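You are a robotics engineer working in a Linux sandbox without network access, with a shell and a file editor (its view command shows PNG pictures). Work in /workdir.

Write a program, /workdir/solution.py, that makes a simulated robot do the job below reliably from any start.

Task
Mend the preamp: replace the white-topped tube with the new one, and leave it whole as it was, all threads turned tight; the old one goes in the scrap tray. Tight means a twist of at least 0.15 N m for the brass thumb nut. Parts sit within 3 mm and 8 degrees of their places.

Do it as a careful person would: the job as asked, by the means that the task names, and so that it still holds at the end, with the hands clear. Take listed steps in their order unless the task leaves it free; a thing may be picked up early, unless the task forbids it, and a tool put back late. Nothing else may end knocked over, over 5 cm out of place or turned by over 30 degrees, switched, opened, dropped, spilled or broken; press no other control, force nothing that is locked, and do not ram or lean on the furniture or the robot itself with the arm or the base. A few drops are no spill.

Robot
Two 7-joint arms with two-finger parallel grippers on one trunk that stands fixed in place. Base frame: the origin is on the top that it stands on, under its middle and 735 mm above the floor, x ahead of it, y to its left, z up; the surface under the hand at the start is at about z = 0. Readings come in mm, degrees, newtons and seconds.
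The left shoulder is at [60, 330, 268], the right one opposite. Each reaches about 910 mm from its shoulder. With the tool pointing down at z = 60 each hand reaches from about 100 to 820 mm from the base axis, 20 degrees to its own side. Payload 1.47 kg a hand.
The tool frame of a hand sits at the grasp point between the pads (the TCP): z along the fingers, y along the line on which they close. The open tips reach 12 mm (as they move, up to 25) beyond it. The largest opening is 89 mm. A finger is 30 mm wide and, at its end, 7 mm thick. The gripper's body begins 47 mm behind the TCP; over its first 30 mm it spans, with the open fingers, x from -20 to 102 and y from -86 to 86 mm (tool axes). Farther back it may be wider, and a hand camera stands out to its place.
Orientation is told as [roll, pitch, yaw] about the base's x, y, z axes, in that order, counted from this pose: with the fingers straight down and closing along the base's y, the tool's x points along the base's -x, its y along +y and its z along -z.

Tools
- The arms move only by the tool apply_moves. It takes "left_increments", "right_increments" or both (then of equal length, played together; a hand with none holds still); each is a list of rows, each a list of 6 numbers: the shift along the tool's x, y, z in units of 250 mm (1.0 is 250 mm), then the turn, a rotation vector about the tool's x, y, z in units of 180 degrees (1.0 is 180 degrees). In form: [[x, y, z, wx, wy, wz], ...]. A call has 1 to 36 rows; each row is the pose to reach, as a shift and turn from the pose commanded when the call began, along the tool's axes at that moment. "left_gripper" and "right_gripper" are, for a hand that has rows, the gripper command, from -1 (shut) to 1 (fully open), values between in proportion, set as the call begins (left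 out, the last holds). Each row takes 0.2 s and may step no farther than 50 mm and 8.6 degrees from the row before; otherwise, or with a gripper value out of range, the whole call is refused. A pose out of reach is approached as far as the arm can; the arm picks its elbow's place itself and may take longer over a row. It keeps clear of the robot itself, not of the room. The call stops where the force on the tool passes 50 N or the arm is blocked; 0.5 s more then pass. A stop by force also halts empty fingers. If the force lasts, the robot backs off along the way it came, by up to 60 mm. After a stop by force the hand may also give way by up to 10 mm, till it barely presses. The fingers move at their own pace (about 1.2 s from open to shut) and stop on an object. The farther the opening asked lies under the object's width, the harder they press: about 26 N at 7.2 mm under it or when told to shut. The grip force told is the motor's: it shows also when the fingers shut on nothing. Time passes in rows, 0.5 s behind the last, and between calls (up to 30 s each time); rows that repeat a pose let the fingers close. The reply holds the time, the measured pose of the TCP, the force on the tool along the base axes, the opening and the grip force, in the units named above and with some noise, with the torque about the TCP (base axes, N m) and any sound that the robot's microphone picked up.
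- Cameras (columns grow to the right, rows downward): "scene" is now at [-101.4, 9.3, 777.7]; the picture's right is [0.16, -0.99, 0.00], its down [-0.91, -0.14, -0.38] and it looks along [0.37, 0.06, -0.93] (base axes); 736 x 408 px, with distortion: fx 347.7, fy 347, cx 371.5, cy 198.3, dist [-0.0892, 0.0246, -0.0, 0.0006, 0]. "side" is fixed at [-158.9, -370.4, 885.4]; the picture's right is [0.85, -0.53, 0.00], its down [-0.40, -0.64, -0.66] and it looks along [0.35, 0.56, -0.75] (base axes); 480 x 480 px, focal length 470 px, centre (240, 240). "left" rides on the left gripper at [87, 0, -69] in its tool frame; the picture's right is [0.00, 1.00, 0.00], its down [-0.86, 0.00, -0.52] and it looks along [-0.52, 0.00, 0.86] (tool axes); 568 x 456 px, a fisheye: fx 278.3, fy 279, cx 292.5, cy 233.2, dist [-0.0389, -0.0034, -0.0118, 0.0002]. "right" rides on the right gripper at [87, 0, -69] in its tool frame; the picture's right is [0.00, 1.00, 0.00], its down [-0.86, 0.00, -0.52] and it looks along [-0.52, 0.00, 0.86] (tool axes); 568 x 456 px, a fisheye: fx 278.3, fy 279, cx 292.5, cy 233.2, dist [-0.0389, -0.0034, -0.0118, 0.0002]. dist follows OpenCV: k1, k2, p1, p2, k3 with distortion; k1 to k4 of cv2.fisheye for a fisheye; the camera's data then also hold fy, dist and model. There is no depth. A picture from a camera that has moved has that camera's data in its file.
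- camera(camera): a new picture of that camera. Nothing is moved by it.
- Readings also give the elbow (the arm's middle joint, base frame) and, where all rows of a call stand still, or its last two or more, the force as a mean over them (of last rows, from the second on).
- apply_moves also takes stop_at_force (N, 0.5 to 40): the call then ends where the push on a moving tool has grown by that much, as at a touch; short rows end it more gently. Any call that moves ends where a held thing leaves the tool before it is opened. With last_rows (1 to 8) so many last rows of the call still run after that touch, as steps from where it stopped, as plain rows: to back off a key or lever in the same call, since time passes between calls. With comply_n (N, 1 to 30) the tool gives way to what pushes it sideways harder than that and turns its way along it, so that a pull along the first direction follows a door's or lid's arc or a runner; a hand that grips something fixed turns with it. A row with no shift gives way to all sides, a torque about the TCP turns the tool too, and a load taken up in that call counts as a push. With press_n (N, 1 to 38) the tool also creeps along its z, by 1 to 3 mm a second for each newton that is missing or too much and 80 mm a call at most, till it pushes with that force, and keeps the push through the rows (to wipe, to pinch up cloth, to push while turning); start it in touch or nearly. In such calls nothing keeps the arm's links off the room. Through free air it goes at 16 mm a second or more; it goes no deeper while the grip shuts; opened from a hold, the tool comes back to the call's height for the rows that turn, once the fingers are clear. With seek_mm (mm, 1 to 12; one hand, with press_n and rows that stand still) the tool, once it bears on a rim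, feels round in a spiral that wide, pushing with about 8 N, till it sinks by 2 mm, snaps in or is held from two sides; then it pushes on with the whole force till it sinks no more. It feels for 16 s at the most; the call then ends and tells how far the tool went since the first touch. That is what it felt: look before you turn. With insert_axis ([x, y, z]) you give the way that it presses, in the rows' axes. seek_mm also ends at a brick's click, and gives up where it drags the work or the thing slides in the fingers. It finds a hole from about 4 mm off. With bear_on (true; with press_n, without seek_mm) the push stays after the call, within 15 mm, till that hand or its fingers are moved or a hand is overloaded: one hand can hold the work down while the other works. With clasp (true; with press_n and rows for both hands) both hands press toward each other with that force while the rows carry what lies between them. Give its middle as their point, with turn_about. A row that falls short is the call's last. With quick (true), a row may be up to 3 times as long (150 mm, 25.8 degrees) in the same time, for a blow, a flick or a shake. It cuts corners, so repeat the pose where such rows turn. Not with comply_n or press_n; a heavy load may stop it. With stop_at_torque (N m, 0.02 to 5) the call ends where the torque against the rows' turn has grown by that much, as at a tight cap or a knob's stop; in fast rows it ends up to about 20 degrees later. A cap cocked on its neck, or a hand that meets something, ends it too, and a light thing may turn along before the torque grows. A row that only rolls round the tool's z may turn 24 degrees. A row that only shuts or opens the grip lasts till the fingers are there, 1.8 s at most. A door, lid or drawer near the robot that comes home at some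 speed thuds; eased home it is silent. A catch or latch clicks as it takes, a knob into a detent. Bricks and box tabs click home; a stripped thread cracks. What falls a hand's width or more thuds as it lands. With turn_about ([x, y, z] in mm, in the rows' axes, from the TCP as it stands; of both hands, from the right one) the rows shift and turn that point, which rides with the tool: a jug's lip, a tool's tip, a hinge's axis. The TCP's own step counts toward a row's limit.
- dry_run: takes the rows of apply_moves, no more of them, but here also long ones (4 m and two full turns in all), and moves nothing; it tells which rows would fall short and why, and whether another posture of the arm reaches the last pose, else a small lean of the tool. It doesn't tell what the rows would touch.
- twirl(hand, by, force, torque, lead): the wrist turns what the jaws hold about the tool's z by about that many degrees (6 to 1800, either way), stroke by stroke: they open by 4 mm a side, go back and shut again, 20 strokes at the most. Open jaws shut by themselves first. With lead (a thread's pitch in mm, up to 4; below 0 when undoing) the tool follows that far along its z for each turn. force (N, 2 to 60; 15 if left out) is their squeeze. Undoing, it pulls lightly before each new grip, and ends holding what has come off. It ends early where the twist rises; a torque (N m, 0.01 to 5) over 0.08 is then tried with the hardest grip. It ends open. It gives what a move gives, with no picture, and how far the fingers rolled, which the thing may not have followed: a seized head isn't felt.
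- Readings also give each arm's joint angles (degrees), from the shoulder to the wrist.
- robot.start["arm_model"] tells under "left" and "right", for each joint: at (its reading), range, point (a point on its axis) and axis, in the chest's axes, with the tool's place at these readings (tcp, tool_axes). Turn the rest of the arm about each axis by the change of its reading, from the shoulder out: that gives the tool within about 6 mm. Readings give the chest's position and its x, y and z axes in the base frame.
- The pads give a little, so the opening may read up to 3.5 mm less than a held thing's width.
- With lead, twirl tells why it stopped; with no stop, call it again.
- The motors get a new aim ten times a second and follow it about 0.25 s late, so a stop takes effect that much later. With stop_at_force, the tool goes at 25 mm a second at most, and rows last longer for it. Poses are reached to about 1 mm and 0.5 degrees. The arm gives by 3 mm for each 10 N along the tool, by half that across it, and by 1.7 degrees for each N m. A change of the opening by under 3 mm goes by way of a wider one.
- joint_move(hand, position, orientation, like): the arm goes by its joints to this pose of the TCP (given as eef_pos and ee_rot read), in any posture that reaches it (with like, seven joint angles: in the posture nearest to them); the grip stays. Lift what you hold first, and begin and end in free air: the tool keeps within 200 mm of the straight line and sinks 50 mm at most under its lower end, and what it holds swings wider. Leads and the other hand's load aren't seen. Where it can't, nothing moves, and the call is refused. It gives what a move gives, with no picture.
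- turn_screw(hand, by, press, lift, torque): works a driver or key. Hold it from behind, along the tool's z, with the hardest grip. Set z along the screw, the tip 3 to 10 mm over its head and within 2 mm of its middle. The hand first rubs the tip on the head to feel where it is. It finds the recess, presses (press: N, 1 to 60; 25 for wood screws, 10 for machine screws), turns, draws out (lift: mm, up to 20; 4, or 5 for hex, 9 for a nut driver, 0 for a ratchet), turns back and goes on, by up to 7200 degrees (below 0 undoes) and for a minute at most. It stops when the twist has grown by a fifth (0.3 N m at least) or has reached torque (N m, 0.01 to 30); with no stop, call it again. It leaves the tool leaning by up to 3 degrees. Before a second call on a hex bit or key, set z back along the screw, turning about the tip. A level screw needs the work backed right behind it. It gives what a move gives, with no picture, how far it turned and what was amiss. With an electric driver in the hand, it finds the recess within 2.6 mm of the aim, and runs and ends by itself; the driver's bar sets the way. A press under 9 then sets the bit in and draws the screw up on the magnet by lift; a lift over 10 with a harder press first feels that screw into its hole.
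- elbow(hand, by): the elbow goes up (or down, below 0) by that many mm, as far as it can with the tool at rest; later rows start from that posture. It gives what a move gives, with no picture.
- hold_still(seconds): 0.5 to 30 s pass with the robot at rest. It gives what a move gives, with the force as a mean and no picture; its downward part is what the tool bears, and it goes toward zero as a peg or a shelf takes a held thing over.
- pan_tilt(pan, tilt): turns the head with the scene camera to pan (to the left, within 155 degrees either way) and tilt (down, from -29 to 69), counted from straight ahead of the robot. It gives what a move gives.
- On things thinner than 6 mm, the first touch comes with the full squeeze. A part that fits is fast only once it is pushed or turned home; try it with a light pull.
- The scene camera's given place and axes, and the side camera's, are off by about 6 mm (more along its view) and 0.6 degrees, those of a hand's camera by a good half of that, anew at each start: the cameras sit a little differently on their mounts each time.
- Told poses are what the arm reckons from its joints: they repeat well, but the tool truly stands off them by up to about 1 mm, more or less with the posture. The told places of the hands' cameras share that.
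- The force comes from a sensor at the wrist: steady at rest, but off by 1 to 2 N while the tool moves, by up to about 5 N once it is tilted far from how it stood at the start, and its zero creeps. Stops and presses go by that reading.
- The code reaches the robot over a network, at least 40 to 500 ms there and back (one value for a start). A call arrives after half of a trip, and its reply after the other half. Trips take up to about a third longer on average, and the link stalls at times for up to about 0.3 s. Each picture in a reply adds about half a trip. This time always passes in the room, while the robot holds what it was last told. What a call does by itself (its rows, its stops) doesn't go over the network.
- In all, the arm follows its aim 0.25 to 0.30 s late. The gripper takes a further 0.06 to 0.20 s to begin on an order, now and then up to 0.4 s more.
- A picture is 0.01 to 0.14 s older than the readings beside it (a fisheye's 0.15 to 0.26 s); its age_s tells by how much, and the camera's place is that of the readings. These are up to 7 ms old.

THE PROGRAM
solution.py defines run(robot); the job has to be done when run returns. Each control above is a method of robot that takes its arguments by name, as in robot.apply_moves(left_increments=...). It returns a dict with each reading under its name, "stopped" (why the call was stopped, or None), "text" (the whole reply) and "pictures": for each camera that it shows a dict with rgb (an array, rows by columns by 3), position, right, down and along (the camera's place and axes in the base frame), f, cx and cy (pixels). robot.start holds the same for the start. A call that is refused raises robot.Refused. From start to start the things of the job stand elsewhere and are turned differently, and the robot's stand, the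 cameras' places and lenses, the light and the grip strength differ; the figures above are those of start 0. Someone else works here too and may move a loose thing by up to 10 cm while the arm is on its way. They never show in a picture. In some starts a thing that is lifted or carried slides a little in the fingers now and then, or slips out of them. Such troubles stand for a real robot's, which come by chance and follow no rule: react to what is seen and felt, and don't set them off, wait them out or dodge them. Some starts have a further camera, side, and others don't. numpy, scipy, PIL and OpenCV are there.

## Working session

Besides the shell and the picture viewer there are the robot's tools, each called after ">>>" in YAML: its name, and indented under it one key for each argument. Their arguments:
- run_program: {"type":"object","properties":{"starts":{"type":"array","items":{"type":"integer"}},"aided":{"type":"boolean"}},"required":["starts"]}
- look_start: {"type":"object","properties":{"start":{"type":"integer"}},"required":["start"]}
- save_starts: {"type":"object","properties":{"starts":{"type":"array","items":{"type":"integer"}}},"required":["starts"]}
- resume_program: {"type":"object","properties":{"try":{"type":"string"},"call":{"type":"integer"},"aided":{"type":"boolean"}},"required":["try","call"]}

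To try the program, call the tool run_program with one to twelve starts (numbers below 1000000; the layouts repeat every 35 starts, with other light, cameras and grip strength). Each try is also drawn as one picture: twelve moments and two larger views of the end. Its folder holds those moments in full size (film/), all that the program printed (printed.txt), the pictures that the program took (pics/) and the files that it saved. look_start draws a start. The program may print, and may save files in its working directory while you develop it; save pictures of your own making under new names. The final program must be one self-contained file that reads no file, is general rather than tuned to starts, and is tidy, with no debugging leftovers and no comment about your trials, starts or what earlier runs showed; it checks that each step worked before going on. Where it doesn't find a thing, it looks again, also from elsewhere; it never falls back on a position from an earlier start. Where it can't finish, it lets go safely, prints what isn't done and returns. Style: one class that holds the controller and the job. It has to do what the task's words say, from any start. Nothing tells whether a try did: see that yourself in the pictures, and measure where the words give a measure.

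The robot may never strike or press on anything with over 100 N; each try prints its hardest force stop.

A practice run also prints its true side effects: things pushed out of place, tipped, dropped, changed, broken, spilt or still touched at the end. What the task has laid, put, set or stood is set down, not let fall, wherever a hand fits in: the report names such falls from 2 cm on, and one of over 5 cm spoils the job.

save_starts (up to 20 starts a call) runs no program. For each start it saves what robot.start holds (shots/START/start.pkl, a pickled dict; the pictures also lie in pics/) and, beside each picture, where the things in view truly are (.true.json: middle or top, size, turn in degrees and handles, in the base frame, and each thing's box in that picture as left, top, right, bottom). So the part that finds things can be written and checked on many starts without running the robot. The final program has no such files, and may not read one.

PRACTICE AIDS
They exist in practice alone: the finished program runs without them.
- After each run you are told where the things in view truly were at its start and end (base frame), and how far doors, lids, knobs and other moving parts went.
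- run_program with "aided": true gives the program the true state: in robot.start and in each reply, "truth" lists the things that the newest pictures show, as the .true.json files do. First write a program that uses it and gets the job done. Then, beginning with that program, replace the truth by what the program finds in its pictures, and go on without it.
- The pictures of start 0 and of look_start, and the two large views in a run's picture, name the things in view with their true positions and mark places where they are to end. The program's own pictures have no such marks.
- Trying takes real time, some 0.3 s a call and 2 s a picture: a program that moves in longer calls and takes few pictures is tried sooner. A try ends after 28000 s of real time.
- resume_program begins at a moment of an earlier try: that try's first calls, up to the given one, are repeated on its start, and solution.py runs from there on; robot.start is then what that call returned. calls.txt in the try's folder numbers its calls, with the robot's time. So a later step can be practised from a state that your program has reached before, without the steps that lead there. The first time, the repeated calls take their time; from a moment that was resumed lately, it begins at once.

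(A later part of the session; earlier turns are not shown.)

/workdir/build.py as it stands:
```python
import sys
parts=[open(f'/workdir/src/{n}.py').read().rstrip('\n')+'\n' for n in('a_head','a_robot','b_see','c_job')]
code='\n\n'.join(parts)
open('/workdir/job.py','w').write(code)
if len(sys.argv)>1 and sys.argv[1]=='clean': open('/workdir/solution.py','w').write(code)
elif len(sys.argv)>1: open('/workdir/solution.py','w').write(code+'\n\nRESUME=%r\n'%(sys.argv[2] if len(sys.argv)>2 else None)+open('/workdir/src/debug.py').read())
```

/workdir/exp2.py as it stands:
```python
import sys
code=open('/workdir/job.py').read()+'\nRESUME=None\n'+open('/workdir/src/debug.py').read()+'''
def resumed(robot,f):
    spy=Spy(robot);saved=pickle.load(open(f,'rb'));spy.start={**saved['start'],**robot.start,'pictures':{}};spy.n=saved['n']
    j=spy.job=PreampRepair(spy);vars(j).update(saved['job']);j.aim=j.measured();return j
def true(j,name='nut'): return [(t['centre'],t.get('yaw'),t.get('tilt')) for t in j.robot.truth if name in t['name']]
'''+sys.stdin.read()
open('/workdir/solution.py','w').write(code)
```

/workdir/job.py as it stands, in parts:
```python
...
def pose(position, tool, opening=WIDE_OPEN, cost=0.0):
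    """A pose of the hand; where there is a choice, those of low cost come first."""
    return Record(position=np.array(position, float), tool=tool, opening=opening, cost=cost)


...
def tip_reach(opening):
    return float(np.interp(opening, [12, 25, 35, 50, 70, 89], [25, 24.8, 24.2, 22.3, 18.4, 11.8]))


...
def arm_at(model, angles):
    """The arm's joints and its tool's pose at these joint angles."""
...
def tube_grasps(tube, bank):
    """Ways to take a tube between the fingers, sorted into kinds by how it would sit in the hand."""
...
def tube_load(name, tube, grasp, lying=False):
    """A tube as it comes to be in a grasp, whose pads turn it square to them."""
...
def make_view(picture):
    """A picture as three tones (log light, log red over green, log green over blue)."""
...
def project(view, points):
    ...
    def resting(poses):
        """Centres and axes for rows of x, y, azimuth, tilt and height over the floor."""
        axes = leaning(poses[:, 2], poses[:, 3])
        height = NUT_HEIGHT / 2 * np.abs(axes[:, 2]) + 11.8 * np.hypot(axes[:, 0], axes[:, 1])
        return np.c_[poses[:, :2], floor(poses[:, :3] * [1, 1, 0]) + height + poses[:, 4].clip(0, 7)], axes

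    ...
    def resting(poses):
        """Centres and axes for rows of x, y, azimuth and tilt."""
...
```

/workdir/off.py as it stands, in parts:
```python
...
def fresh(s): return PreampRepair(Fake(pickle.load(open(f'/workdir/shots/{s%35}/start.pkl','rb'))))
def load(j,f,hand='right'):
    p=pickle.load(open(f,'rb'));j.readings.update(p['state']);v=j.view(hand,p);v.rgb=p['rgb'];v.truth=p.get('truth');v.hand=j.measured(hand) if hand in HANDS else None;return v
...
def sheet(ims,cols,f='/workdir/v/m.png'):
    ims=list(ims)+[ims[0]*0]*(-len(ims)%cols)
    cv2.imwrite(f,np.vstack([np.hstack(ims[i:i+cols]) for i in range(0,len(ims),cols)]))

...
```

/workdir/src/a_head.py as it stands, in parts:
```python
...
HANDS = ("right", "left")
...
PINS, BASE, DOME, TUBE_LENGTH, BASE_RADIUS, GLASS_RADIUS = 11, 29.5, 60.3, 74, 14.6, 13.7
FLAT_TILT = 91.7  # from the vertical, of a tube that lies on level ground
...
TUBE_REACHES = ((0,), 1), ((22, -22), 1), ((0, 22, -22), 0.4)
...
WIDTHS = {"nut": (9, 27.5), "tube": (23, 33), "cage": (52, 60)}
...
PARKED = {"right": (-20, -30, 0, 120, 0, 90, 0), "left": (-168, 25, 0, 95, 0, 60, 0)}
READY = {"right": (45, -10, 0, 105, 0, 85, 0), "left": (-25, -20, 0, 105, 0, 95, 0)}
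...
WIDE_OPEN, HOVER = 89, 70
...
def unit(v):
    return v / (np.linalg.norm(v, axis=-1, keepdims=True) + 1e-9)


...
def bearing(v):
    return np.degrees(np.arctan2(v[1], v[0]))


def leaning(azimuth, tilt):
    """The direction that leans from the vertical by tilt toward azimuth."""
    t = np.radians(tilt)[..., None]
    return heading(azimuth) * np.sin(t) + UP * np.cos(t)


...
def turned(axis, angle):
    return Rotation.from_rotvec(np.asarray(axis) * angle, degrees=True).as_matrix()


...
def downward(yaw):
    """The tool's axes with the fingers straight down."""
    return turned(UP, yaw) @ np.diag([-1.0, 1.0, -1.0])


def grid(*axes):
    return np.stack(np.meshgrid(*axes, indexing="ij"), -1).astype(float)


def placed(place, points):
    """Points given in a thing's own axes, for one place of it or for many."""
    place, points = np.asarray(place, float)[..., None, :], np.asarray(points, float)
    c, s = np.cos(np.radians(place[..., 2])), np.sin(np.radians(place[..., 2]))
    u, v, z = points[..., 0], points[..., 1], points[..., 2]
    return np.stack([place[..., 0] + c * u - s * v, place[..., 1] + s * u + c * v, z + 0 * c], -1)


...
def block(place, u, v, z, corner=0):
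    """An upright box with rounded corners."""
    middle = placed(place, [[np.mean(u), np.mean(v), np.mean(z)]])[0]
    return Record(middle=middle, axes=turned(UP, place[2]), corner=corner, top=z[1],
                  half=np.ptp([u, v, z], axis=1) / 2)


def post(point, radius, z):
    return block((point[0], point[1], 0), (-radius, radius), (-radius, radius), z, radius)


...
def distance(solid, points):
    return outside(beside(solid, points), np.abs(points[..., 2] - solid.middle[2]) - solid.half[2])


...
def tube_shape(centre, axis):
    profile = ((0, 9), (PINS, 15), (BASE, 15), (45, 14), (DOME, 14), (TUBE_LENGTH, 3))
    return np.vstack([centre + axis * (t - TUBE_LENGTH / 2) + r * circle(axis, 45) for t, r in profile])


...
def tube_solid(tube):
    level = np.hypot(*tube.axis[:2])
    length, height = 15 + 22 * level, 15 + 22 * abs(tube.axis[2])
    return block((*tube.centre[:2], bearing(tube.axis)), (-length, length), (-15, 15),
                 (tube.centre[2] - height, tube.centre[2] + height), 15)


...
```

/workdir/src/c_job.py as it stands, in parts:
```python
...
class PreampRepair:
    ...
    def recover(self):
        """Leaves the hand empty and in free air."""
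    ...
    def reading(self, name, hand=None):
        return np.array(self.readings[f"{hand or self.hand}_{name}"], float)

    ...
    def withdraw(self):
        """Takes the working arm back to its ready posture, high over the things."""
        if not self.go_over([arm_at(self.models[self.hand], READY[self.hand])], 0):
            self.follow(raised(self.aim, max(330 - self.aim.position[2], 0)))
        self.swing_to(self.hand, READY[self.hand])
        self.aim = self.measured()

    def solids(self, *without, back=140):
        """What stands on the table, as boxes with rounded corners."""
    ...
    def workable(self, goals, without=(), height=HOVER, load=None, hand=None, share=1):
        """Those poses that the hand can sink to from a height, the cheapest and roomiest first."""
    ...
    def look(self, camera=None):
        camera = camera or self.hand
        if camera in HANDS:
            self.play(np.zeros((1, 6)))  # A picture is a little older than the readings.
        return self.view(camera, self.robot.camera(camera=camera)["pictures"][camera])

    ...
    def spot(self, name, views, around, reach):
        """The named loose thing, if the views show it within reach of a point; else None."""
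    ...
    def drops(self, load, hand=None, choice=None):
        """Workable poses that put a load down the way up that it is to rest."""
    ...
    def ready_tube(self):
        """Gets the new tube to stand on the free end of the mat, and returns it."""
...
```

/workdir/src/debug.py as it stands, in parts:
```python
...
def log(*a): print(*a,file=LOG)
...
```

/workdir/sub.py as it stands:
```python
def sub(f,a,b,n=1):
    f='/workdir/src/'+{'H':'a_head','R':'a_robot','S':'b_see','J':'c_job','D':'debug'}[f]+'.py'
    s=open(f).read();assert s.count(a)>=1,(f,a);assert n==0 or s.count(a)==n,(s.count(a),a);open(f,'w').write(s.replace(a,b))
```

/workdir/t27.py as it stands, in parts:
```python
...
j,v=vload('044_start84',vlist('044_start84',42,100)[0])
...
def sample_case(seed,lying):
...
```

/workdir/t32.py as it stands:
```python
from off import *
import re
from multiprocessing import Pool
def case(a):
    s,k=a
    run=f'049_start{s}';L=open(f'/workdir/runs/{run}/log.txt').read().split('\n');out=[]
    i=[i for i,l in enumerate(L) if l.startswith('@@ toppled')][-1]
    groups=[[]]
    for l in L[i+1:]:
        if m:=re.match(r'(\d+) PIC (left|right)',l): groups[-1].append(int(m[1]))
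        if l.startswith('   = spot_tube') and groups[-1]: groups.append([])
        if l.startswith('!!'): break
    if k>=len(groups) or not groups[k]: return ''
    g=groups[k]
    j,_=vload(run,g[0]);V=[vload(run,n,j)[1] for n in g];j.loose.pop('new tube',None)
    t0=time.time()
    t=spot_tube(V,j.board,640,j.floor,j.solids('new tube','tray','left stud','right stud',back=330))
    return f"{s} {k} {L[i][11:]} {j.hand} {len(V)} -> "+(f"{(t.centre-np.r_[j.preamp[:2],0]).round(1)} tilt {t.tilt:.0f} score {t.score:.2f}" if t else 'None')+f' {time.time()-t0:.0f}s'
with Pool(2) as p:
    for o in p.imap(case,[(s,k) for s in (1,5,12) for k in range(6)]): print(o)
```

```bash
cd /workdir; python3 - <<'EOF'
from sub import sub
sub('H','''SEARCHES = (("right", (0, 0, 138)), ("left", (0, 0, 138)), ("left", (30, 180, 70)), ("right", (30, 150, 90)),
            ("right", (30, -200, 70)), ("right", (-100, 0, 110)))''','''SEARCHES = (("right", (0, 0, 138)), ("left", (0, 0, 138)), ("left", (30, 180, 70)), ("left", (0, 400, 90)),
            ("right", (30, 150, 90)), ("right", (30, -200, 70)), ("right", (-100, 0, 110)))''')
sub('H','''WIDTHS = {"nut": (9, 27.5), "tube": (23, 33), "cage": (52, 60)}''','''WIDTHS = {"nut": [(9, 27.5)], "tube": [(23, 33), (68, 77)], "cage": [(52, 60)]}''')
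sub('J','''        least, most = WIDTHS[name.split()[-1]]
        if not least < self.reading("grip_width") < most:
''','''        if not any(least < self.reading("grip_width") < most for least, most in WIDTHS[name.split()[-1]]):
''')
sub('J','''    def spot(self, name, views, around, reach):''','''    def spot(self, name, views, around, reach, back=190):''')
sub('J','''"left stud", "right stud", back=190)''','''"left stud", "right stud", back=back)''')
sub('J','''                if self.spot(name, views, self.board, 520):
''','''                if self.spot(name, views, self.board, 640, 330):
''')
sub('R','''    return list(kinds.values())

''','''    return list(kinds.values())


def end_grasps(tube):
    """Ways to take a lying tube by its two ends, for where the fingers have no room beside it."""
    grasps = []
    for side, lean, aside in product((90, -90), (0, 10, -10, 18, -18), (0, 7, -7)):
        tool = downward(bearing(tube.axis) + side) @ turned((0, 1, 0), lean)
        corner = 15 * abs(tool[2, 0]) - aside * tool[2, 0]
        offset = aside, 0, 10.5 - corner - tip_reach(TUBE_LENGTH)
        grasps.append(pose(tube.centre + tool @ offset, tool, WIDE_OPEN, 30 + abs(lean) / 2 + abs(aside)))
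    return grasps

''')
sub('R','''    """A tube as it comes to be in a grasp, whose pads turn it square to them."""
    across = grasp.tool[:, 1]
    axis = unit(tube.axis - across * (tube.axis @ across))
''','''    """A tube as it comes to be in a grasp; pads that shut on its sides turn it square to them."""
    across = grasp.tool[:, 1]
    axis = tube.axis if abs(tube.axis @ across) > 0.9 else unit(tube.axis - across * (tube.axis @ across))
''')
sub('J','''        opening = 75 if cage else 42
''','''        opening = 75 if cage else 42 if np.ptp(load.points[:, 1]) < 60 else WIDE_OPEN
''')
sub('J','''        plans, kinds = [], [grasps for bank in banks for grasps in tube_grasps(tube, bank)]
''','''        plans, kinds = [], [grasps for bank in banks for grasps in tube_grasps(tube, bank)]
        if any(banks) and tube.tilt == FLAT_TILT:
            kinds.append(end_grasps(tube))
''')
EOF
python3 build.py; cat > t28.py <<'EOF'
from t27 import *
def plan(tube,banks,share):
    name='new tube'
    for hand in HANDS[::-1]:
        for lying in [True,False]:
            for grasps in sorted([g for b in banks for g in tube_grasps(tube,b)]+[end_grasps(tube)]*any(banks),key=lambda g:g[0].cost):
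                if tube_load(name,tube,grasps[0],lying).resting[2,2]>-0.45: continue
                for g in islice(j.workable(grasps,[name],hand=hand,share=share),1):
                    if next(j.drops(tube_load(name,tube,g,lying),hand,4),None): return f'{hand[0]}{g.opening}'
    return '-'
def wall(seed):
    r=np.random.default_rng(seed);j.fitted=dict(F0)
    j.preamp=j.board=np.array([(195,150,0.),(245,200,0.),(245,200,0.),(245,200,0.),(245,200,0.),(245,250,0.)][r.integers(6)]);j.last_seen={};j.loose={'tray':tray}
    S=j.solids(back=190)
    while True:
        u,w=r.uniform(-20,80),r.uniform(118,135);az=r.uniform(-25,25)+180*r.integers(2)
        c=placed(j.preamp,[[u,w,23.3]])[0];axis=leaning(az,np.array(FLAT_TILT))
        if min(distance(s,tube_shape(c,axis)).min() for s in S)>-1: break
    tube=Record(centre=c,axis=axis,tilt=FLAT_TILT,score=1);tube.solid=tube_solid(tube)
    j.loose['new tube']=tube.solid;j.last_seen['new tube']=c
    return tube,(seed,j.preamp[:2].tolist(),round(u),round(w),round(az))
def case(seed):
    tube,info=sample_case(seed,True) if seed<1000 else wall(seed)
    for k,reach in enumerate(TUBE_REACHES):
        if (p:=plan(tube,*reach))!='-': break
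    return info,k,p
if __name__=='__main__':
    with Pool(2) as p:
        for r in p.imap(case,[11,80,81,97,98,113,137,147]+list(range(1000,1040))): print(r)
EOF
time python3 t28.py; sed -i 's/t=spot_tube(/t=spot_nut(/' t32.py; python3 t32.py
```

```text
((11, [195.0, 150.0], 93, 122, 168), 2, '-')
((80, [245.0, 250.0], -27, 143, 336), 1, 'l89')
((81, [195.0, 150.0], 68, 133, 162), 1, 'l89')
((97, [195.0, 150.0], -28, 138, 322), 2, '-')
((98, [245.0, 200.0], -78, 108, 89), 2, '-')
((113, [245.0, 200.0], -74, 111, 255), 2, '-')
((137, [245.0, 200.0], 7, 129, 169), 1, 'l89')
((147, [195.0, 150.0], 24, 122, 2), 2, 'r89')
((1000, [245.0, 200.0], 40, 126, 165), 2, 'l46')
((1001, [245.0, 250.0], 78, 131, -12), 2, 'l89')
((1002, [245.0, 200.0], 16, 131, -6), 1, 'l36')
((1003, [245.0, 200.0], 6, 126, 8), 1, 'l89')
((1004, [245.0, 200.0], -7, 120, -6), 1, 'l89')
((1005, [245.0, 200.0], 73, 123, 7), 1, 'l89')
((1006, [245.0, 200.0], 40, 123, -13), 2, '-')
((1007, [195.0, 150.0], 62, 129, -15), 1, 'l89')
((1008, [245.0, 200.0], 78, 132, 175), 2, 'l36')
((1009, [245.0, 200.0], 63, 128, 3), 1, 'l89')
((1010, [245.0, 200.0], 34, 134, 24), 0, 'l36')
((1011, [245.0, 200.0], -10, 125, -4), 1, 'l89')
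((1012, [245.0, 200.0], 29, 129, 184), 1, 'l36')
((1013, [195.0, 150.0], -12, 129, 177), 2, '-')
((1014, [245.0, 200.0], 39, 133, 25), 1, 'l42')
((1015, [245.0, 200.0], 41, 129, -20), 1, 'l36')
((1016, [245.0, 200.0], 24, 124, 4), 1, 'l89')
((1017, [245.0, 250.0], 62, 135, 185), 1, 'l89')
((1018, [245.0, 250.0], 25, 133, 196), 1, 'l36')
((1019, [245.0, 200.0], 20, 126, 16), 2, 'l46')
((1020, [245.0, 250.0], -11, 125, 179), 1, 'l89')
((1021, [245.0, 200.0], -12, 135, -19), 1, 'l89')
((1022, [245.0, 250.0], 72, 128, 7), 1, 'l89')
((1023, [245.0, 200.0], 71, 133, 12), 1, 'l89')
((1024, [245.0, 200.0], 22, 135, -2), 1, 'l42')
((1025, [245.0, 200.0], 7, 129, 8), 1, 'l36')
((1026, [245.0, 200.0], 37, 126, 177), 1, 'l89')
((1027, [245.0, 200.0], 36, 128, -24), 1, 'l36')
((1028, [245.0, 200.0], 19, 129, 164), 1, 'l46')
((1029, [245.0, 200.0], 17, 126, 2), 1, 'l89')
((1030, [245.0, 200.0], -17, 132, 4), 2, 'r89')
((1031, [245.0, 250.0], 75, 129, 189), 1, 'l89')
((1032, [245.0, 200.0], 3, 135, 191), 1, 'l36')
((1033, [245.0, 200.0], 67, 134, 186), 1, 'l89')
((1034, [245.0, 200.0], 31, 130, 20), 1, 'l42')
((1035, [245.0, 200.0], 18, 131, 22), 1, 'l36')
((1036, [245.0, 200.0], 60, 126, -23), 1, 'l42')
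((1037, [245.0, 200.0], 11, 128, -2), 1, 'l89')
((1038, [245.0, 200.0], -10, 125, -6), 1, 'l89')
((1039, [245.0, 200.0], 28, 127, 193), 1, 'l36')
1 0 [([-11.0, 555.0, 15.0], -92.0, 92)] right 4 -> None 1s
1 1 [([-11.0, 555.0, 15.0], -92.0, 92)] left 4 -> None 3s
1 2 [([-11.0, 555.0, 15.0], -92.0, 92)] left 3 -> None 1s
1 3 [([-11.0, 555.0, 15.0], -92.0, 92)] right 2 -> None 1s
1 4 [([-11.0, 555.0, 15.0], -92.0, 92)] right 4 -> None 2s
1 5 [([-11.0, 555.0, 15.0], -92.0, 92)] right 3 -> None 1s
5 0 [([209.0, 146.0, 14.0], 175.0, 92)] right 4 -> None 3s
5 1 [([209.0, 146.0, 14.0], 175.0, 92)] left 4 -> None 2s
5 2 [([209.0, 146.0, 14.0], 175.0, 92)] left 3 -> None 1s
5 3 [([209.0, 146.0, 14.0], 175.0, 92)] right 3 -> [278.4 467.3   6.5] tilt 180 score 0.28 6s
5 4 [([209.0, 146.0, 14.0], 175.0, 92)] right 4 -> None 1s
5 5 [([209.0, 146.0, 14.0], 175.0, 92)] right 3 -> None 1s
12 0 [([280.0, 182.0, 15.0], 172.0, 92)] right 4 -> None 1s
12 1 [([280.0, 182.0, 15.0], 172.0, 92)] left 4 -> None 5s
12 2 [([280.0, 182.0, 15.0], 172.0, 92)] left 2 -> None 1s
12 3 [([280.0, 182.0, 15.0], 172.0, 92)] right 2 -> None 1s
12 4 [([280.0, 182.0, 15.0], 172.0, 92)] right 4 -> None 4s
12 5 [([280.0, 182.0, 15.0], 172.0, 92)] right 3 -> None 1s
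real	2m26.602s
user	4m46.828s
sys	0m0.147s
```

```bash
cd /workdir; python3 - <<'EOF'
from sub import sub
sub('J','''                if self.spot(name, views, self.board, 640, 330):
''','''                if self.spot(name, views, self.board, 640, 330 if "tube" in name else 190):
''')
EOF
python3 build.py; for s in 1 3 4 5 7; do ls runs/049_start$s/s*.pkl | tail -3 | tr '\n' ' '; grep -n '^@@ toppled' -A1 runs/049_start$s/log.txt | tail -1; done; tail -3 runs/049_start3/calls.txt | cut -c1-150
cat > x_resume.py <<'EOF'
def run(robot):
    j=resumed(robot,FILE);spy=j.robot;take=j.take_tube
    def where(): return [((np.array(t['centre'])-np.r_[j.preamp[:2],0]).round().tolist(),t.get('yaw'),t.get('tilt')) for t in spy.truth if t['name']=='tube' and abs(t['centre'][2]-77)>1.5]
    def told(tube,grasp,load):
        log('@@   grasp bank',round(float(np.degrees(np.arcsin(grasp.tool[2,1])))),'opening',grasp.opening,'tool z',grasp.tool[:,2].round(2).tolist(),'lying',load.lying,j.hand,'seen',(tube.centre-np.r_[j.preamp[:2],0]).round(),'tilt',round(tube.tilt),'az',round(bearing(tube.axis)),'true',where())
        take(tube,grasp,load);j.look();log('@@   lifted',j.reading('grip_width'),where())
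    j.take_tube=told
    for _ in range(3):
        try: j.ready_tube();log('@@ result True');break
        except (RuntimeError,robot.Refused) as e: log('!!',e);j.recover()
    j.withdraw()
EOF
(cat x_resume.py; echo "FILE='/workdir/runs/049_start3/s0278.pkl'") | python3 exp2.py
```

```text
runs/049_start1/s0267.pkl runs/049_start1/s0375.pkl runs/049_start1/s0476.pkl 271-## ready after call 267 09:11:52
runs/049_start3/s0278.pkl runs/049_start3/s0322.pkl runs/049_start3/s0338.pkl 282-## ready after call 278 09:12:06
runs/049_start4/s0868.pkl runs/049_start4/s0916.pkl runs/049_start4/s0935.pkl 818-## ready after call 868 09:31:14
runs/049_start5/s0132.pkl runs/049_start5/s0248.pkl runs/049_start5/s0359.pkl 142-## ready after call 132 09:07:34
runs/049_start7/s0633.pkl runs/049_start7/s0680.pkl runs/049_start7/s0699.pkl 605-## ready after call 633 09:25:31
355 817.7 s dry_run
356 818.8 s apply_moves
357 819.7 s joint_move
```

>>> resume_program:
  try: "049_start3"
  call: 278
  aided: true

```text
start 3: the program ran to its end; ended at 985 s after 157 calls; force stops 0; side effects: none; picture: runs/050_start3/film.png
truly, at the start (base frame, mm): tube cage middle [245.0, 200.0, 81.0], turned -90.0 degrees; tube middle [245.0, 226.0, 77.0], turned -90.0 degrees; tube middle [230.0, 340.0, 46.0], turned -56.0 degrees; brass thumb nut middle [245.0, 268.0, 129.0], turned -90.0 degrees; brass thumb nut middle [245.0, 132.0, 129.0], turned -90.0 degrees; white-topped tube middle [245.0, 174.0, 77.0], turned -90.0 degrees; scrap tray top [229.0, -238.0, 4.0], turned -93.0 degrees; preamp leaflet middle [504.0, 210.0, 133.0], turned -91.0 degrees; tube preamp middle [269.0, 200.0, 72.0], turned -90.0 degrees; preamp board middle [275.0, 200.0, 12.0],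 turned -90.0 degrees; teal band t-shirt middle [455.0, 622.0, 36.0], its own corners (two of the hem, then the upper outer ends) [[376.0, 622.0, 2.0], [448.0, 633.0, 2.0], [502.0, 529.0, 1.0], [400.0, 705.0, 1.0]], the middle of its top edge [537.0, 609.0, 5.0], 19% lying open; orange band t-shirt middle [445.0, -222.0, 36.0], its own corners (two of the hem, then the upper outer ends) [[524.0, -222.0, 2.0], [452.0, -233.0, 2.0], [398.0, -129.0, 1.0], [500.0, -305.0, 1.0]], the middle of its top edge [363.0, -209.0, 5.0], 19% lying open
truly, at the end (base frame, mm): tube cage middle [245.0, 200.0, 81.0], turned -90.0 degrees; tube middle [245.0, 226.0, 77.0], turned -90.0 degrees; tube middle [338.0, -15.0, 46.0], turned -17.0 degrees; brass thumb nut middle [245.0, 268.0, 129.0], turned -90.0 degrees; brass thumb nut middle [245.0, 132.0, 129.0], turned -90.0 degrees; white-topped tube middle [245.0, 174.0, 77.0], turned -90.0 degrees; scrap tray top [229.0, -238.0, 4.0], turned -93.0 degrees; orange band t-shirt middle [445.0, -222.0, 36.0], its own corners (two of the hem, then the upper outer ends) [[524.0, -222.0, 2.0], [452.0, -233.0, 2.0], [398.0, -129.0, 1.0], [500.0, -305.0, 1.0]], the middle of its top edge [363.0, -209.0, 5.0], 19% lying open; preamp leaflet middle [504.0, 210.0, 133.0], turned -91.0 degrees; tube preamp middle [269.0, 200.0, 72.0], turned -90.0 degrees; scrap tray middle [229.0, -238.0, 14.0], turned -93.0 degrees; preamp board middle [275.0, 200.0, 12.0], turned -90.0 degrees
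```

```bash
cd /workdir; d=$(ls -d runs/05* | tail -1); echo $d; grep '^@@\|^!!\|STOP\|heard' $d/log.txt | cut -c1-260
```

```text
runs/050_start3
@@   grasp bank 0 opening 89 tool z [-0.01, -0.31, -0.95] lying True left seen [ 33. 120.  23.] tilt 92 az -1 true [([33.0, 120.0, 24.0], 84.0, 92)]
@@   lifted 74.0 [([33.0, 120.0, 93.0], 84.0, 92)]
333 t754 l 10 {'stop_at_force': 4} [242.1  -8.1  36.7] [ -0. -18. 145.] F [0.3 0.4 1.3] Mz 0.02 w 74.0 q [ 15  21  43 131  -9  50  31] STOP stopped in row 5 (left hand): the force on the tool changed by as much as was asked; the commanded pose now li
@@   grasp bank 0 opening 54 tool z [0.29, 0.41, -0.87] lying False left seen [ -13. -201.   23.] tilt 92 az -125 true [([-12.0, -202.0, 23.0], -39.0, 92)]
@@   lifted 26.8 [([-14.0, -200.0, 83.0], -15.0, 79)]
377 t861 l 10 {'stop_at_force': 4} [318.1 -12.5  61.8] [  0.  62. 175.] F [0.3 0.1 0.5] Mz 0.01 w 26.8 q [  38   18   37  147 -102   66  157] STOP stopped in row 6 (left hand): the force on the tool changed by as much as was asked; the commanded pose now li
@@   grasp bank 0 opening 54 tool z [0.5, -0.04, -0.87] lying False right seen [  64. -212.   23.] tilt 92 az 175 true [([64.0, -213.0, 24.0], 81.0, 92)]
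@@   lifted 26.5 [([64.0, -213.0, 93.0], 81.0, 92)]
414 t942 r 10 {'stop_at_force': 4} [318.2 -17.4  65.9] [   0.   62. -170.] F [-0.5 -0.2  0.5] Mz 0.04 w 26.5 q [  27   12   45  155 -110   62  159] STOP stopped in row 4 (right hand): the force on the tool changed by as much as was asked; the commanded pose no
@@ result True
```

```bash
cd /workdir; (cat x_resume.py; echo "FILE='/workdir/runs/049_start5/s0132.pkl'") | python3 exp2.py
```

```text
(no output)
```

>>> resume_program:
  try: "049_start5"
  call: 132
  aided: true

```text
start 5: the program ran to its end; ended at 752 s after 226 calls; force stops 0; side effects: none; picture: runs/051_start5/film.png
truly, at the start (base frame, mm): tube cage middle [245.0, 200.0, 81.0], turned -90.0 degrees; tube middle [245.0, 226.0, 77.0], turned -90.0 degrees; tube middle [232.0, 423.0, 46.0], turned 99.0 degrees; brass thumb nut middle [245.0, 268.0, 129.0], turned -90.0 degrees; brass thumb nut middle [245.0, 132.0, 129.0], turned -90.0 degrees; white-topped tube middle [245.0, 174.0, 77.0], turned -90.0 degrees; scrap tray top [260.0, -228.0, 4.0], turned -77.0 degrees; teal band t-shirt middle [455.0, 622.0, 36.0], its own corners (two of the hem, then the upper outer ends) [[376.0, 622.0, 2.0], [448.0, 633.0, 2.0], [502.0, 529.0, 1.0], [400.0, 705.0, 1.0]], the middle of its top edge [537.0, 609.0, 5.0], 19% lying open; preamp leaflet middle [557.0, 165.0, 133.0], turned -92.0 degrees; tube preamp middle [269.0, 200.0, 72.0], turned -90.0 degrees; preamp board middle [275.0, 200.0, 12.0], turned -90.0 degrees; orange band t-shirt middle [445.0, -222.0, 36.0], its own corners (two of the hem, then the upper outer ends) [[524.0, -222.0, 2.0], [452.0, -233.0, 2.0], [398.0, -129.0, 1.0], [500.0, -305.0,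 1.0]], the middle of its top edge [363.0, -209.0, 5.0], 19% lying open
truly, at the end (base frame, mm): tube cage middle [245.0, 200.0, 81.0], turned -90.0 degrees; tube middle [245.0, 226.0, 77.0], turned -90.0 degrees; tube middle [335.0, -15.0, 46.0], turned 6.0 degrees; brass thumb nut middle [245.0, 268.0, 129.0], turned -90.0 degrees; brass thumb nut middle [245.0, 132.0, 129.0], turned -90.0 degrees; white-topped tube middle [245.0, 174.0, 77.0], turned -90.0 degrees; scrap tray top [260.0, -228.0, 4.0], turned -77.0 degrees; orange band t-shirt middle [445.0, -222.0, 36.0], its own corners (two of the hem, then the upper outer ends) [[524.0, -222.0, 2.0], [452.0, -233.0, 2.0], [398.0, -129.0, 1.0], [500.0, -305.0, 1.0]], the middle of its top edge [363.0, -209.0, 5.0], 19% lying open; preamp leaflet middle [563.0, 164.0, 133.0], turned -94.0 degrees; tube preamp middle [269.0, 200.0, 72.0], turned -90.0 degrees; scrap tray middle [260.0, -228.0, 14.0], turned -77.0 degrees; preamp board middle [275.0, 200.0, 12.0], turned -90.0 degrees
```

```bash
cd /workdir; (cat x_resume.py; echo "FILE='/workdir/runs/049_start1/s0267.pkl'") | python3 exp2.py
```

```text
(no output)
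```

>>> resume_program:
  try: "049_start1"
  call: 267
  aided: true

```text
start 1: the program ran to its end; ended at 802 s after 130 calls; force stops 5, the hardest at 72 N; side effects: none; picture: runs/052_start1/film.png
truly, at the start (base frame, mm): tube cage middle [195.0, 150.0, 81.0], turned -90.0 degrees; tube middle [195.0, 176.0, 77.0], turned -90.0 degrees; tube middle [223.0, 383.0, 46.0], turned 158.0 degrees; brass thumb nut middle [195.0, 218.0, 129.0], turned -90.0 degrees; brass thumb nut middle [195.0, 82.0, 129.0], turned -90.0 degrees; white-topped tube middle [195.0, 124.0, 77.0], turned -90.0 degrees; scrap tray top [229.0, -198.0, 4.0], turned -108.0 degrees; preamp leaflet middle [495.0, 104.0, 133.0], turned -75.0 degrees; teal band t-shirt middle [405.0, 572.0, 36.0], its own corners (two of the hem, then the upper outer ends) [[326.0, 572.0, 2.0], [398.0, 583.0, 2.0], [452.0, 479.0, 1.0], [350.0, 655.0, 1.0]], the middle of its top edge [487.0, 559.0, 5.0], 19% lying open; tube preamp middle [219.0, 150.0, 72.0], turned -90.0 degrees; preamp board middle [225.0, 150.0, 12.0], turned -90.0 degrees; orange band t-shirt middle [395.0, -272.0, 36.0], its own corners (two of the hem, then the upper outer ends) [[474.0, -273.0, 2.0], [402.0, -283.0, 2.0], [348.0, -180.0, 1.0], [450.0, -355.0, 1.0]], the middle of its top edge [313.0, -259.0, 5.0], 19% lying open
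truly, at the end (base frame, mm): tube cage middle [195.0, 150.0, 81.0], turned -90.0 degrees; tube middle [195.0, 176.0, 77.0], turned -90.0 degrees; tube middle [184.0, 705.0, 15.0], turned -92.0 degrees; brass thumb nut middle [195.0, 218.0, 129.0], turned -90.0 degrees; brass thumb nut middle [195.0, 82.0, 129.0], turned -90.0 degrees; scrap tray top [229.0, -198.0, 4.0], turned -108.0 degrees; orange band t-shirt middle [395.0, -272.0, 36.0], its own corners (two of the hem, then the upper outer ends) [[474.0, -273.0, 2.0], [402.0, -283.0, 2.0], [348.0, -180.0, 1.0], [450.0, -355.0, 1.0]], the middle of its top edge [313.0, -259.0, 5.0], 19% lying open; teal band t-shirt middle [405.0, 572.0, 36.0], its own corners (two of the hem, then the upper outer ends) [[326.0, 572.0, 2.0], [398.0, 583.0, 2.0], [452.0, 479.0, 1.0], [350.0, 655.0, 1.0]], the middle of its top edge [487.0, 559.0, 5.0], 19% lying open
Trying to draw back: the hand was stopped (stopped in row 4 (left hand): the force on the tool passed its limit at 57 N (the readings are from after the stop); the commanded pose is now the measured one)
Trying to draw back: the hand was stopped (stopped in row 5 (left hand): the force on the tool passed its limit at 57 N (the readings are from after the stop); the commanded pose is now the measured one)
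Trying to let go: the arm fell short
```

```bash
cd /workdir; for d in $(ls -d runs/05* | tail -2); do echo $d; grep '^@@\|^!!\|heard\|spot_tube' $d/log.txt | cut -c1-220; done
```

```text
runs/051_start5
   = spot_tube {centre=[454.2, 346.36, 14.39] axis=[-0.07, -1.0, -0.03] tilt=91.7 score=0.38}
   = spot_tube {centre=[454.1, 347.16, 14.39] axis=[-0.07, -1.0, -0.03] tilt=91.7 score=0.42}
@@   grasp bank 0 opening 46 tool z [0.14, 0.48, -0.87] lying False left seen [209. 147.  14.] tilt 92 az -94 true [([209.0, 146.0, 14.0], 175.0, 92)]
!! the open fingers met something by the new tube
   = spot_tube {centre=[455.4, 347.06, 14.39] axis=[0.02, -1.0, -0.03] tilt=91.7 score=0.4}
@@   grasp bank 0 opening 36 tool z [0.0, 0.0, -1.0] lying True left seen [210. 147.  14.] tilt 92 az -89 true [([210.0, 146.0, 14.0], 175.0, 92)]
!! the open fingers met something by the new tube
   = spot_tube {centre=[454.9, 347.96, 14.39] axis=[-0.07, -1.0, -0.03] tilt=91.7 score=0.4}
@@   grasp bank 0 opening 46 tool z [0.14, 0.48, -0.87] lying False left seen [209. 148.  14.] tilt 92 az -94 true [([210.0, 146.0, 14.0], 175.0, 92)]
@@   lifted 27.9 [([208.0, 147.0, 84.0], 172.0, 92)]
   = spot_tube None
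   = spot_tube {centre=[271.31, -151.24, 15.29] axis=[0.86, -0.5, 0.1] tilt=84.1 score=0.44}
   = spot_tube {centre=[270.02, -151.24, 14.39] axis=[0.87, -0.5, -0.03] tilt=91.7 score=0.43}
@@   grasp bank 0 opening 36 tool z [0.0, 0.0, -1.0] lying True right seen [  24. -351.   14.] tilt 92 az -30 true [([24.0, -351.0, 14.0], 73.0, 92)]
@@   lifted 29.3 [([24.0, -351.0, 85.0], 73.0, 92)]
   = spot_tube {centre=[283.65, 8.63, 23.39] axis=[-0.55, -0.83, -0.03] tilt=91.7 score=0.42}
@@   grasp bank 0 opening 54 tool z [0.28, 0.42, -0.87] lying False left seen [  38. -191.   23.] tilt 92 az -124 true [([37.0, -192.0, 23.0], -22.0, 92)]
@@   lifted 26.8 [([37.0, -191.0, 93.0], -27.0, 91)]
   = spot_tube {centre=[335.54, -14.57, 46.0] axis=[0.0, 0.0, 1.0] tilt=0.0 score=0.34}
@@ result True
runs/052_start1
   = spot_tube None
   = spot_tube None
   = spot_tube None
   = spot_tube {centre=[183.6, 706.9, 14.39] axis=[0.99, -0.1, -0.03] tilt=91.7 score=0.44}
!! the hand was stopped (stopped in row 10 (left hand): the force on the tool passed its limit at 72 N (the readings are from after the stop); the commanded pose is now the measured one)
!! the hand was stopped (stopped in row 10 (left hand): the force on the tool passed its limit at 68 N (the readings are from after the stop); the commanded pose is now the measured one)
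!! the hand was stopped (stopped in row 12 (left hand): the force on the tool passed its limit at 56 N (the readings are from after the stop); the commanded pose is now the measured one)
```

```bash
cd /workdir; n=$(grep -n 'score=0.44' runs/052_start1/log.txt | head -1| cut -d: -f1); sed -n "$((n-14)),$((n+16))p" runs/052_start1/log.txt | cut -c1-200; ls runs/052_start1/film | tail -15
```

```text
324 PIC left
   = spot_tube None
326 t697 l 16  [193.5 529.5 174.4] [ 0.  0. 90.] F [ 1.2 -0.1  0.3] Mz 0.01 w 88.7 q [ -18  -56  -35  162  -30   71 -119] 
327 t698 l 1  [193.8 529.4 174.5] [ 0.  0. 90.] F [1.1 0.1 0.3] Mz -0.01 w 88.7 q [ -18  -55  -35  162  -30   71 -119] 
328 PIC left
330 t702 l 15  [214.2 549.6 175.2] [  0.  -0. 180.] F [0.7 0.  0.5] Mz -0.01 w 88.7 q [-35 -40 -19 159 -14  61 -43] 
331 t703 l 1  [214.1 549.5 175. ] [  0.  -0. 180.] F [0.9 0.2 0.3] Mz -0.01 w 88.7 q [-35 -40 -19 159 -14  61 -43] 
332 PIC left
334 t706 l 14  [194.4 569.5 174.5] [  0.   0. -90.] F [0.9 0.3 0.4] Mz 0.0 w 88.7 q [-57 -37  -3 158  -2  59  31] 
335 t707 l 1  [194.4 569.5 174.6] [  0.   0. -90.] F [0.9 0.3 0.2] Mz 0.01 w 88.7 q [-57 -37  -3 158  -2  59  31] 
336 PIC left
338 t711 l 14  [173.6 549.2 175.5] [ 0. -0.  0.] F [1.2 0.4 0.2] Mz 0.01 w 88.7 q [-77 -46  14 162  11  63 108] 
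339 t712 l 1  [173.7 549.2 175.5] [ 0. -0. -0.] F [1.1 0.3 0.4] Mz 0.01 w 88.7 q [-77 -46  14 162  11  63 108] 
340 PIC left
   = spot_tube {centre=[183.6, 706.9, 14.39] axis=[0.99, -0.1, -0.03] tilt=91.7 score=0.44}
342 t726 l 7  [ 93.6 706.9 113.4] [-0. -0. -0.] F [1.1 0.6 0.4] Mz 0.01 w 88.7 q [-88  -7   3 145   1  42  94] 
343 t726 l 1  [ 93.9 706.7 113.6] [ 0. -0. -0.] F [1.1 0.1 0.3] Mz 0.01 w 88.7 q [-88  -7   4 145   1  42  94] 
344 PIC left
346 t730 l 13  [133.8 762.3 112.2] [  3.   2. -57.] F [ 0.8  0.1 -0.1] Mz 0.01 w 88.7 q [-83   2   2 137   2  38  41] STOP stopped in row 10 (left hand): the force on the tool passed its limit at 72 N
!! the hand was stopped (stopped in row 10 (left hand): the force on the tool passed its limit at 72 N (the readings are from after the stop); the commanded pose is now the measured one)
347 t731 l 5  [134.2 762.5 182.7] [  3.   2. -58.] F [-1.  -1.  -0.6] Mz 0.24 w 88.7 q [-82  -5   1 131   1  51  40] 
349 t733 l 22  [146.9 751.1 196.2] [  7.  -4. -57.] F [ 2.8 -0.9 -0.1] Mz -0.01 w 88.7 q [-81  -7  -1 131  10  55  36] STOP stopped in row 4 (left hand): the force on the tool passed its limit at 57 N
350 t734 l 5  [146.  750.7 259.7] [  6.  -2. -59.] F [1.1 0.5 0.4] Mz 0.0 w 88.7 q [-80 -10  -1 123   6  66  37] 
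351 t735 l 2  [147.4 751.9 259.9] [  7.  -4. -57.] F [0.9 0.2 0.5] Mz 0.0 w 88.7 q [-80 -10  -2 123   8  66  38] 
353 t741 l 22  [381.4 510.5 409. ] [   1.    0. -147.] F [0.8 0.5 0.3] Mz 0.0 w 88.7 q [-53 -20  18 106   7  93  -3] 
354 t742 l 3  [385.6 481.8 421.9] [  -0.    0. -155.] F [0.9 0.4 0.3] Mz 0.01 w 88.7 q [-50 -22  19 105   7  95  -7] 
355 t743 l J  [386.8 481.9 421.3] [  -0.    0. -155.] F [1.2 0.2 0.1] Mz 0.02 w 88.7 q [-25 -20   0 105   0  95   0] 
357 t749 l 22  [181.9 708.3 174.9] [ -0.  -0. -33.] F [0.9 0.2 0.1] Mz 0.01 w 88.7 q [-55 -10 -17 137  -4  54  78] 
358 t751 l 7  [ 92.8 705.8 114. ] [-0. -0. -0.] F [0.9 0.6 0.4] Mz 0.01 w 88.7 q [-63  -8 -22 145  -4  42  98] 
359 t752 l 1  [ 93.1 705.7 113.9] [-0. -0. -0.] F [0.9 0.4 0.4] Mz 0.0 w 88.7 q [-63  -8 -22 145  -4  42  98] 
360 PIC left
00_0s.png
01_24s.png
02_65s.png
03_112s.png
04_139s.png
05_182s.png
06_254s.png
07_321s.png
08_407s.png
09_514s.png
10_685s.png
11_802s.png
```

View /workdir/runs/052_start1/film.png

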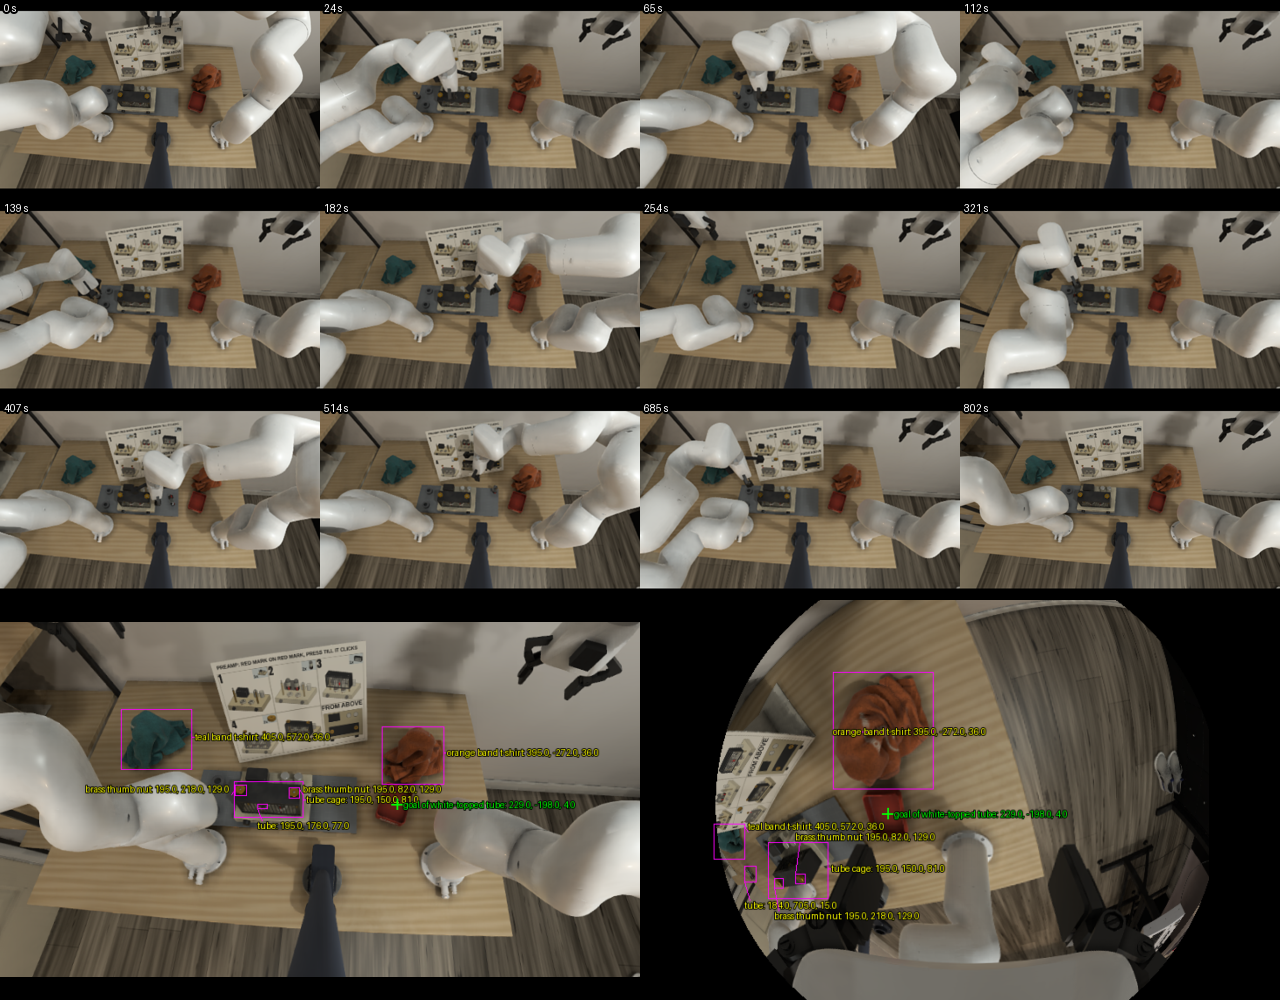

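```bash
cd /workdir; cat > t33.py <<'EOF'
from off import *
ims=[]
for s in (1,3,10,12,18,5):
    st=pickle.load(open(f'/workdir/shots/{s}/start.pkl','rb'))
    p=st['pictures']['scene'];v=make_view(p)
    P=grid(np.arange(900,-400,-4),np.arange(1200,-700,-4),[0])[:,:,0]
    px=project(v,P).astype(np.float32);im=cv2.remap(p['rgb'][:,:,::-1].copy(),px,None,cv2.INTER_LINEAR)
    for y in (800,900,-500): cv2.line(im,((1200-y)//4,0),((1200-y)//4,400),(0,255,0),1)
    for x in (0,600): cv2.line(im,(0,(900-x)//4),(600,(900-x)//4),(0,255,0),1)
    ims.append(im)
sheet(ims,3)
j=fresh(1)
for h in HANDS: print(arm_at(j.models[h],PARKED[h]).position,arm_at(j.models[h],READY[h]).position)
EOF
python3 t33.py
```

```text
[ 358.16 -438.79  378.62] [360.34 -29.83 366.15]
[-510.28  450.99  160.35] [385.79 481.99 421.48]
```

View /workdir/v/m.png

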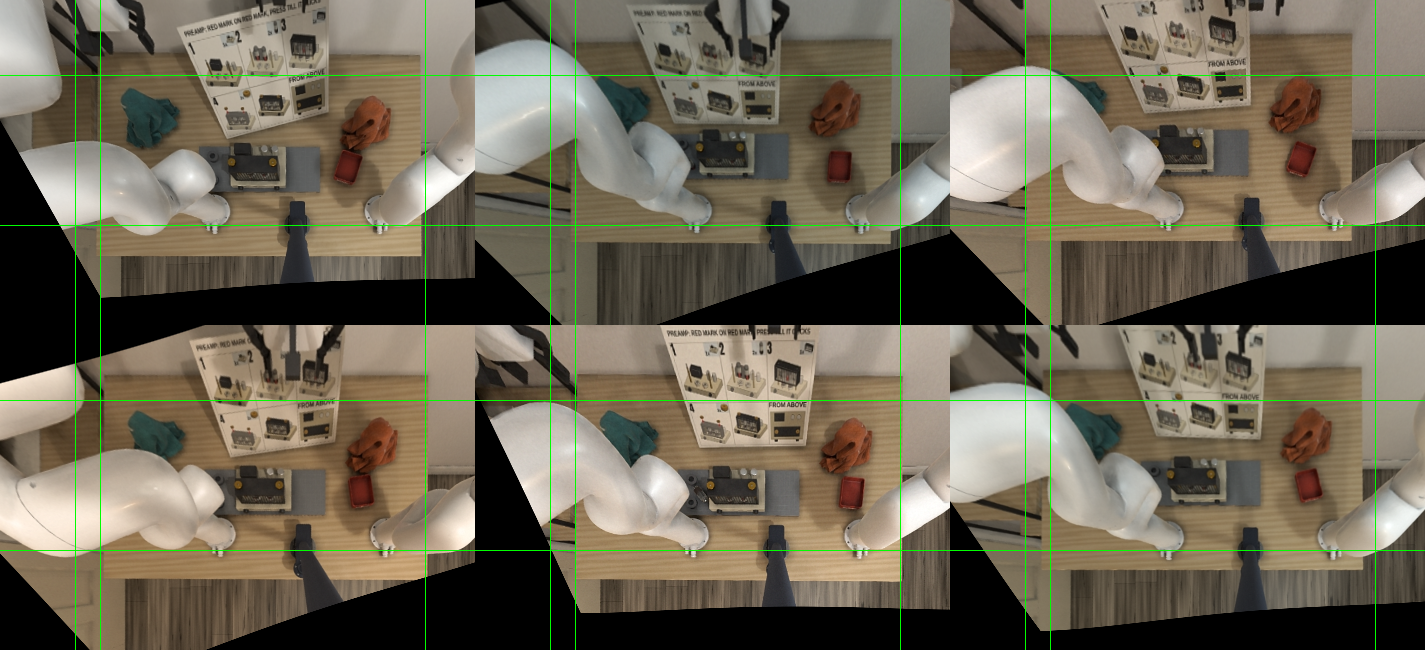

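```bash
cd /workdir; python3 - <<'EOF'
from sub import sub
sub('J','''                + [post(model.point[0], 63, (0, 330))''','''                + [block(board, (-500, 500), (TABLE_END, TABLE_END + 300), (0, 900))]
                + [post(model.point[0], 63, (0, 330))''')
sub('H','''BOARD = (-60, 120), (-240, 240)
''','''BOARD = (-60, 120), (-240, 240)
TABLE_END = 630  # Furniture stands beyond it, to the left.
''')
EOF
python3 build.py;(cat x_resume.py; echo "FILE='/workdir/runs/049_start1/s0267.pkl'") | python3 exp2.py
```

```text
(no output)
```

>>> resume_program:
  try: "049_start1"
  call: 267
  aided: true

```text
start 1: the program ran to its end; ended at 929 s after 169 calls; force stops 0; side effects: none; picture: runs/053_start1/film.png
truly, at the start (base frame, mm): tube cage middle [195.0, 150.0, 81.0], turned -90.0 degrees; tube middle [195.0, 176.0, 77.0], turned -90.0 degrees; tube middle [223.0, 383.0, 46.0], turned 158.0 degrees; brass thumb nut middle [195.0, 218.0, 129.0], turned -90.0 degrees; brass thumb nut middle [195.0, 82.0, 129.0], turned -90.0 degrees; white-topped tube middle [195.0, 124.0, 77.0], turned -90.0 degrees; scrap tray top [229.0, -198.0, 4.0], turned -108.0 degrees; preamp leaflet middle [495.0, 104.0, 133.0], turned -75.0 degrees; teal band t-shirt middle [405.0, 572.0, 36.0], its own corners (two of the hem, then the upper outer ends) [[326.0, 572.0, 2.0], [398.0, 583.0, 2.0], [452.0, 479.0, 1.0], [350.0, 655.0, 1.0]], the middle of its top edge [487.0, 559.0, 5.0], 19% lying open; tube preamp middle [219.0, 150.0, 72.0], turned -90.0 degrees; preamp board middle [225.0, 150.0, 12.0], turned -90.0 degrees; orange band t-shirt middle [395.0, -272.0, 36.0], its own corners (two of the hem, then the upper outer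 ends) [[474.0, -273.0, 2.0], [402.0, -283.0, 2.0], [348.0, -180.0, 1.0], [450.0, -355.0, 1.0]], the middle of its top edge [313.0, -259.0, 5.0], 19% lying open
truly, at the end (base frame, mm): tube cage middle [195.0, 150.0, 81.0], turned -90.0 degrees; tube middle [195.0, 176.0, 77.0], turned -90.0 degrees; tube middle [288.0, -65.0, 46.0], turned -123.0 degrees; brass thumb nut middle [195.0, 218.0, 129.0], turned -90.0 degrees; brass thumb nut middle [195.0, 82.0, 129.0], turned -90.0 degrees; white-topped tube middle [195.0, 124.0, 77.0], turned -90.0 degrees; scrap tray top [229.0, -198.0, 4.0], turned -108.0 degrees; preamp leaflet middle [495.0, 104.0, 133.0], turned -75.0 degrees; tube preamp middle [219.0, 150.0, 72.0], turned -90.0 degrees; orange band t-shirt middle [395.0, -272.0, 36.0], its own corners (two of the hem, then the upper outer ends) [[474.0, -273.0, 2.0], [402.0, -283.0, 2.0], [348.0, -180.0, 1.0], [450.0, -355.0, 1.0]], the middle of its top edge [313.0, -259.0, 5.0], 19% lying open; scrap tray middle [229.0, -198.0, 14.0], turned -108.0 degrees; preamp board middle [225.0, 150.0, 12.0], turned -90.0 degrees
```

```bash
cd /workdir; for d in $(ls -d runs/05* | tail -1); do echo $d; grep '^@@\|^!!\|heard\|spot_tube' $d/log.txt | cut -c1-220; done
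```

```text
runs/053_start1
   = spot_tube None
   = spot_tube None
   = spot_tube None
   = spot_tube {centre=[182.7, 706.7, 14.39] axis=[0.99, -0.1, -0.03] tilt=91.7 score=0.45}
   = spot_tube {centre=[182.59, 706.9, 14.39] axis=[1.0, -0.07, -0.03] tilt=91.7 score=0.44}
@@   grasp bank -22 opening 54 tool z [-0.23, 0.38, -0.9] lying True left seen [-12. 557.  14.] tilt 92 az -4 true [([-11.0, 555.0, 15.0], -92.0, 92)]
@@   lifted 26.9 [([-11.0, 556.0, 84.0], -92.0, 92)]
   = spot_tube {centre=[232.96, -43.84, 23.39] axis=[-0.55, -0.84, -0.03] tilt=91.7 score=0.42}
@@   grasp bank 0 opening 54 tool z [0.27, 0.42, -0.87] lying False left seen [  38. -194.   23.] tilt 92 az -123 true [([38.0, -194.0, 23.0], 148.0, 92)]
@@   lifted 26.9 [([37.0, -194.0, 93.0], 148.0, 92)]
   = spot_tube {centre=[287.57, -66.22, 46.0] axis=[0.0, 0.0, 1.0] tilt=0.0 score=0.32}
@@ result True
```

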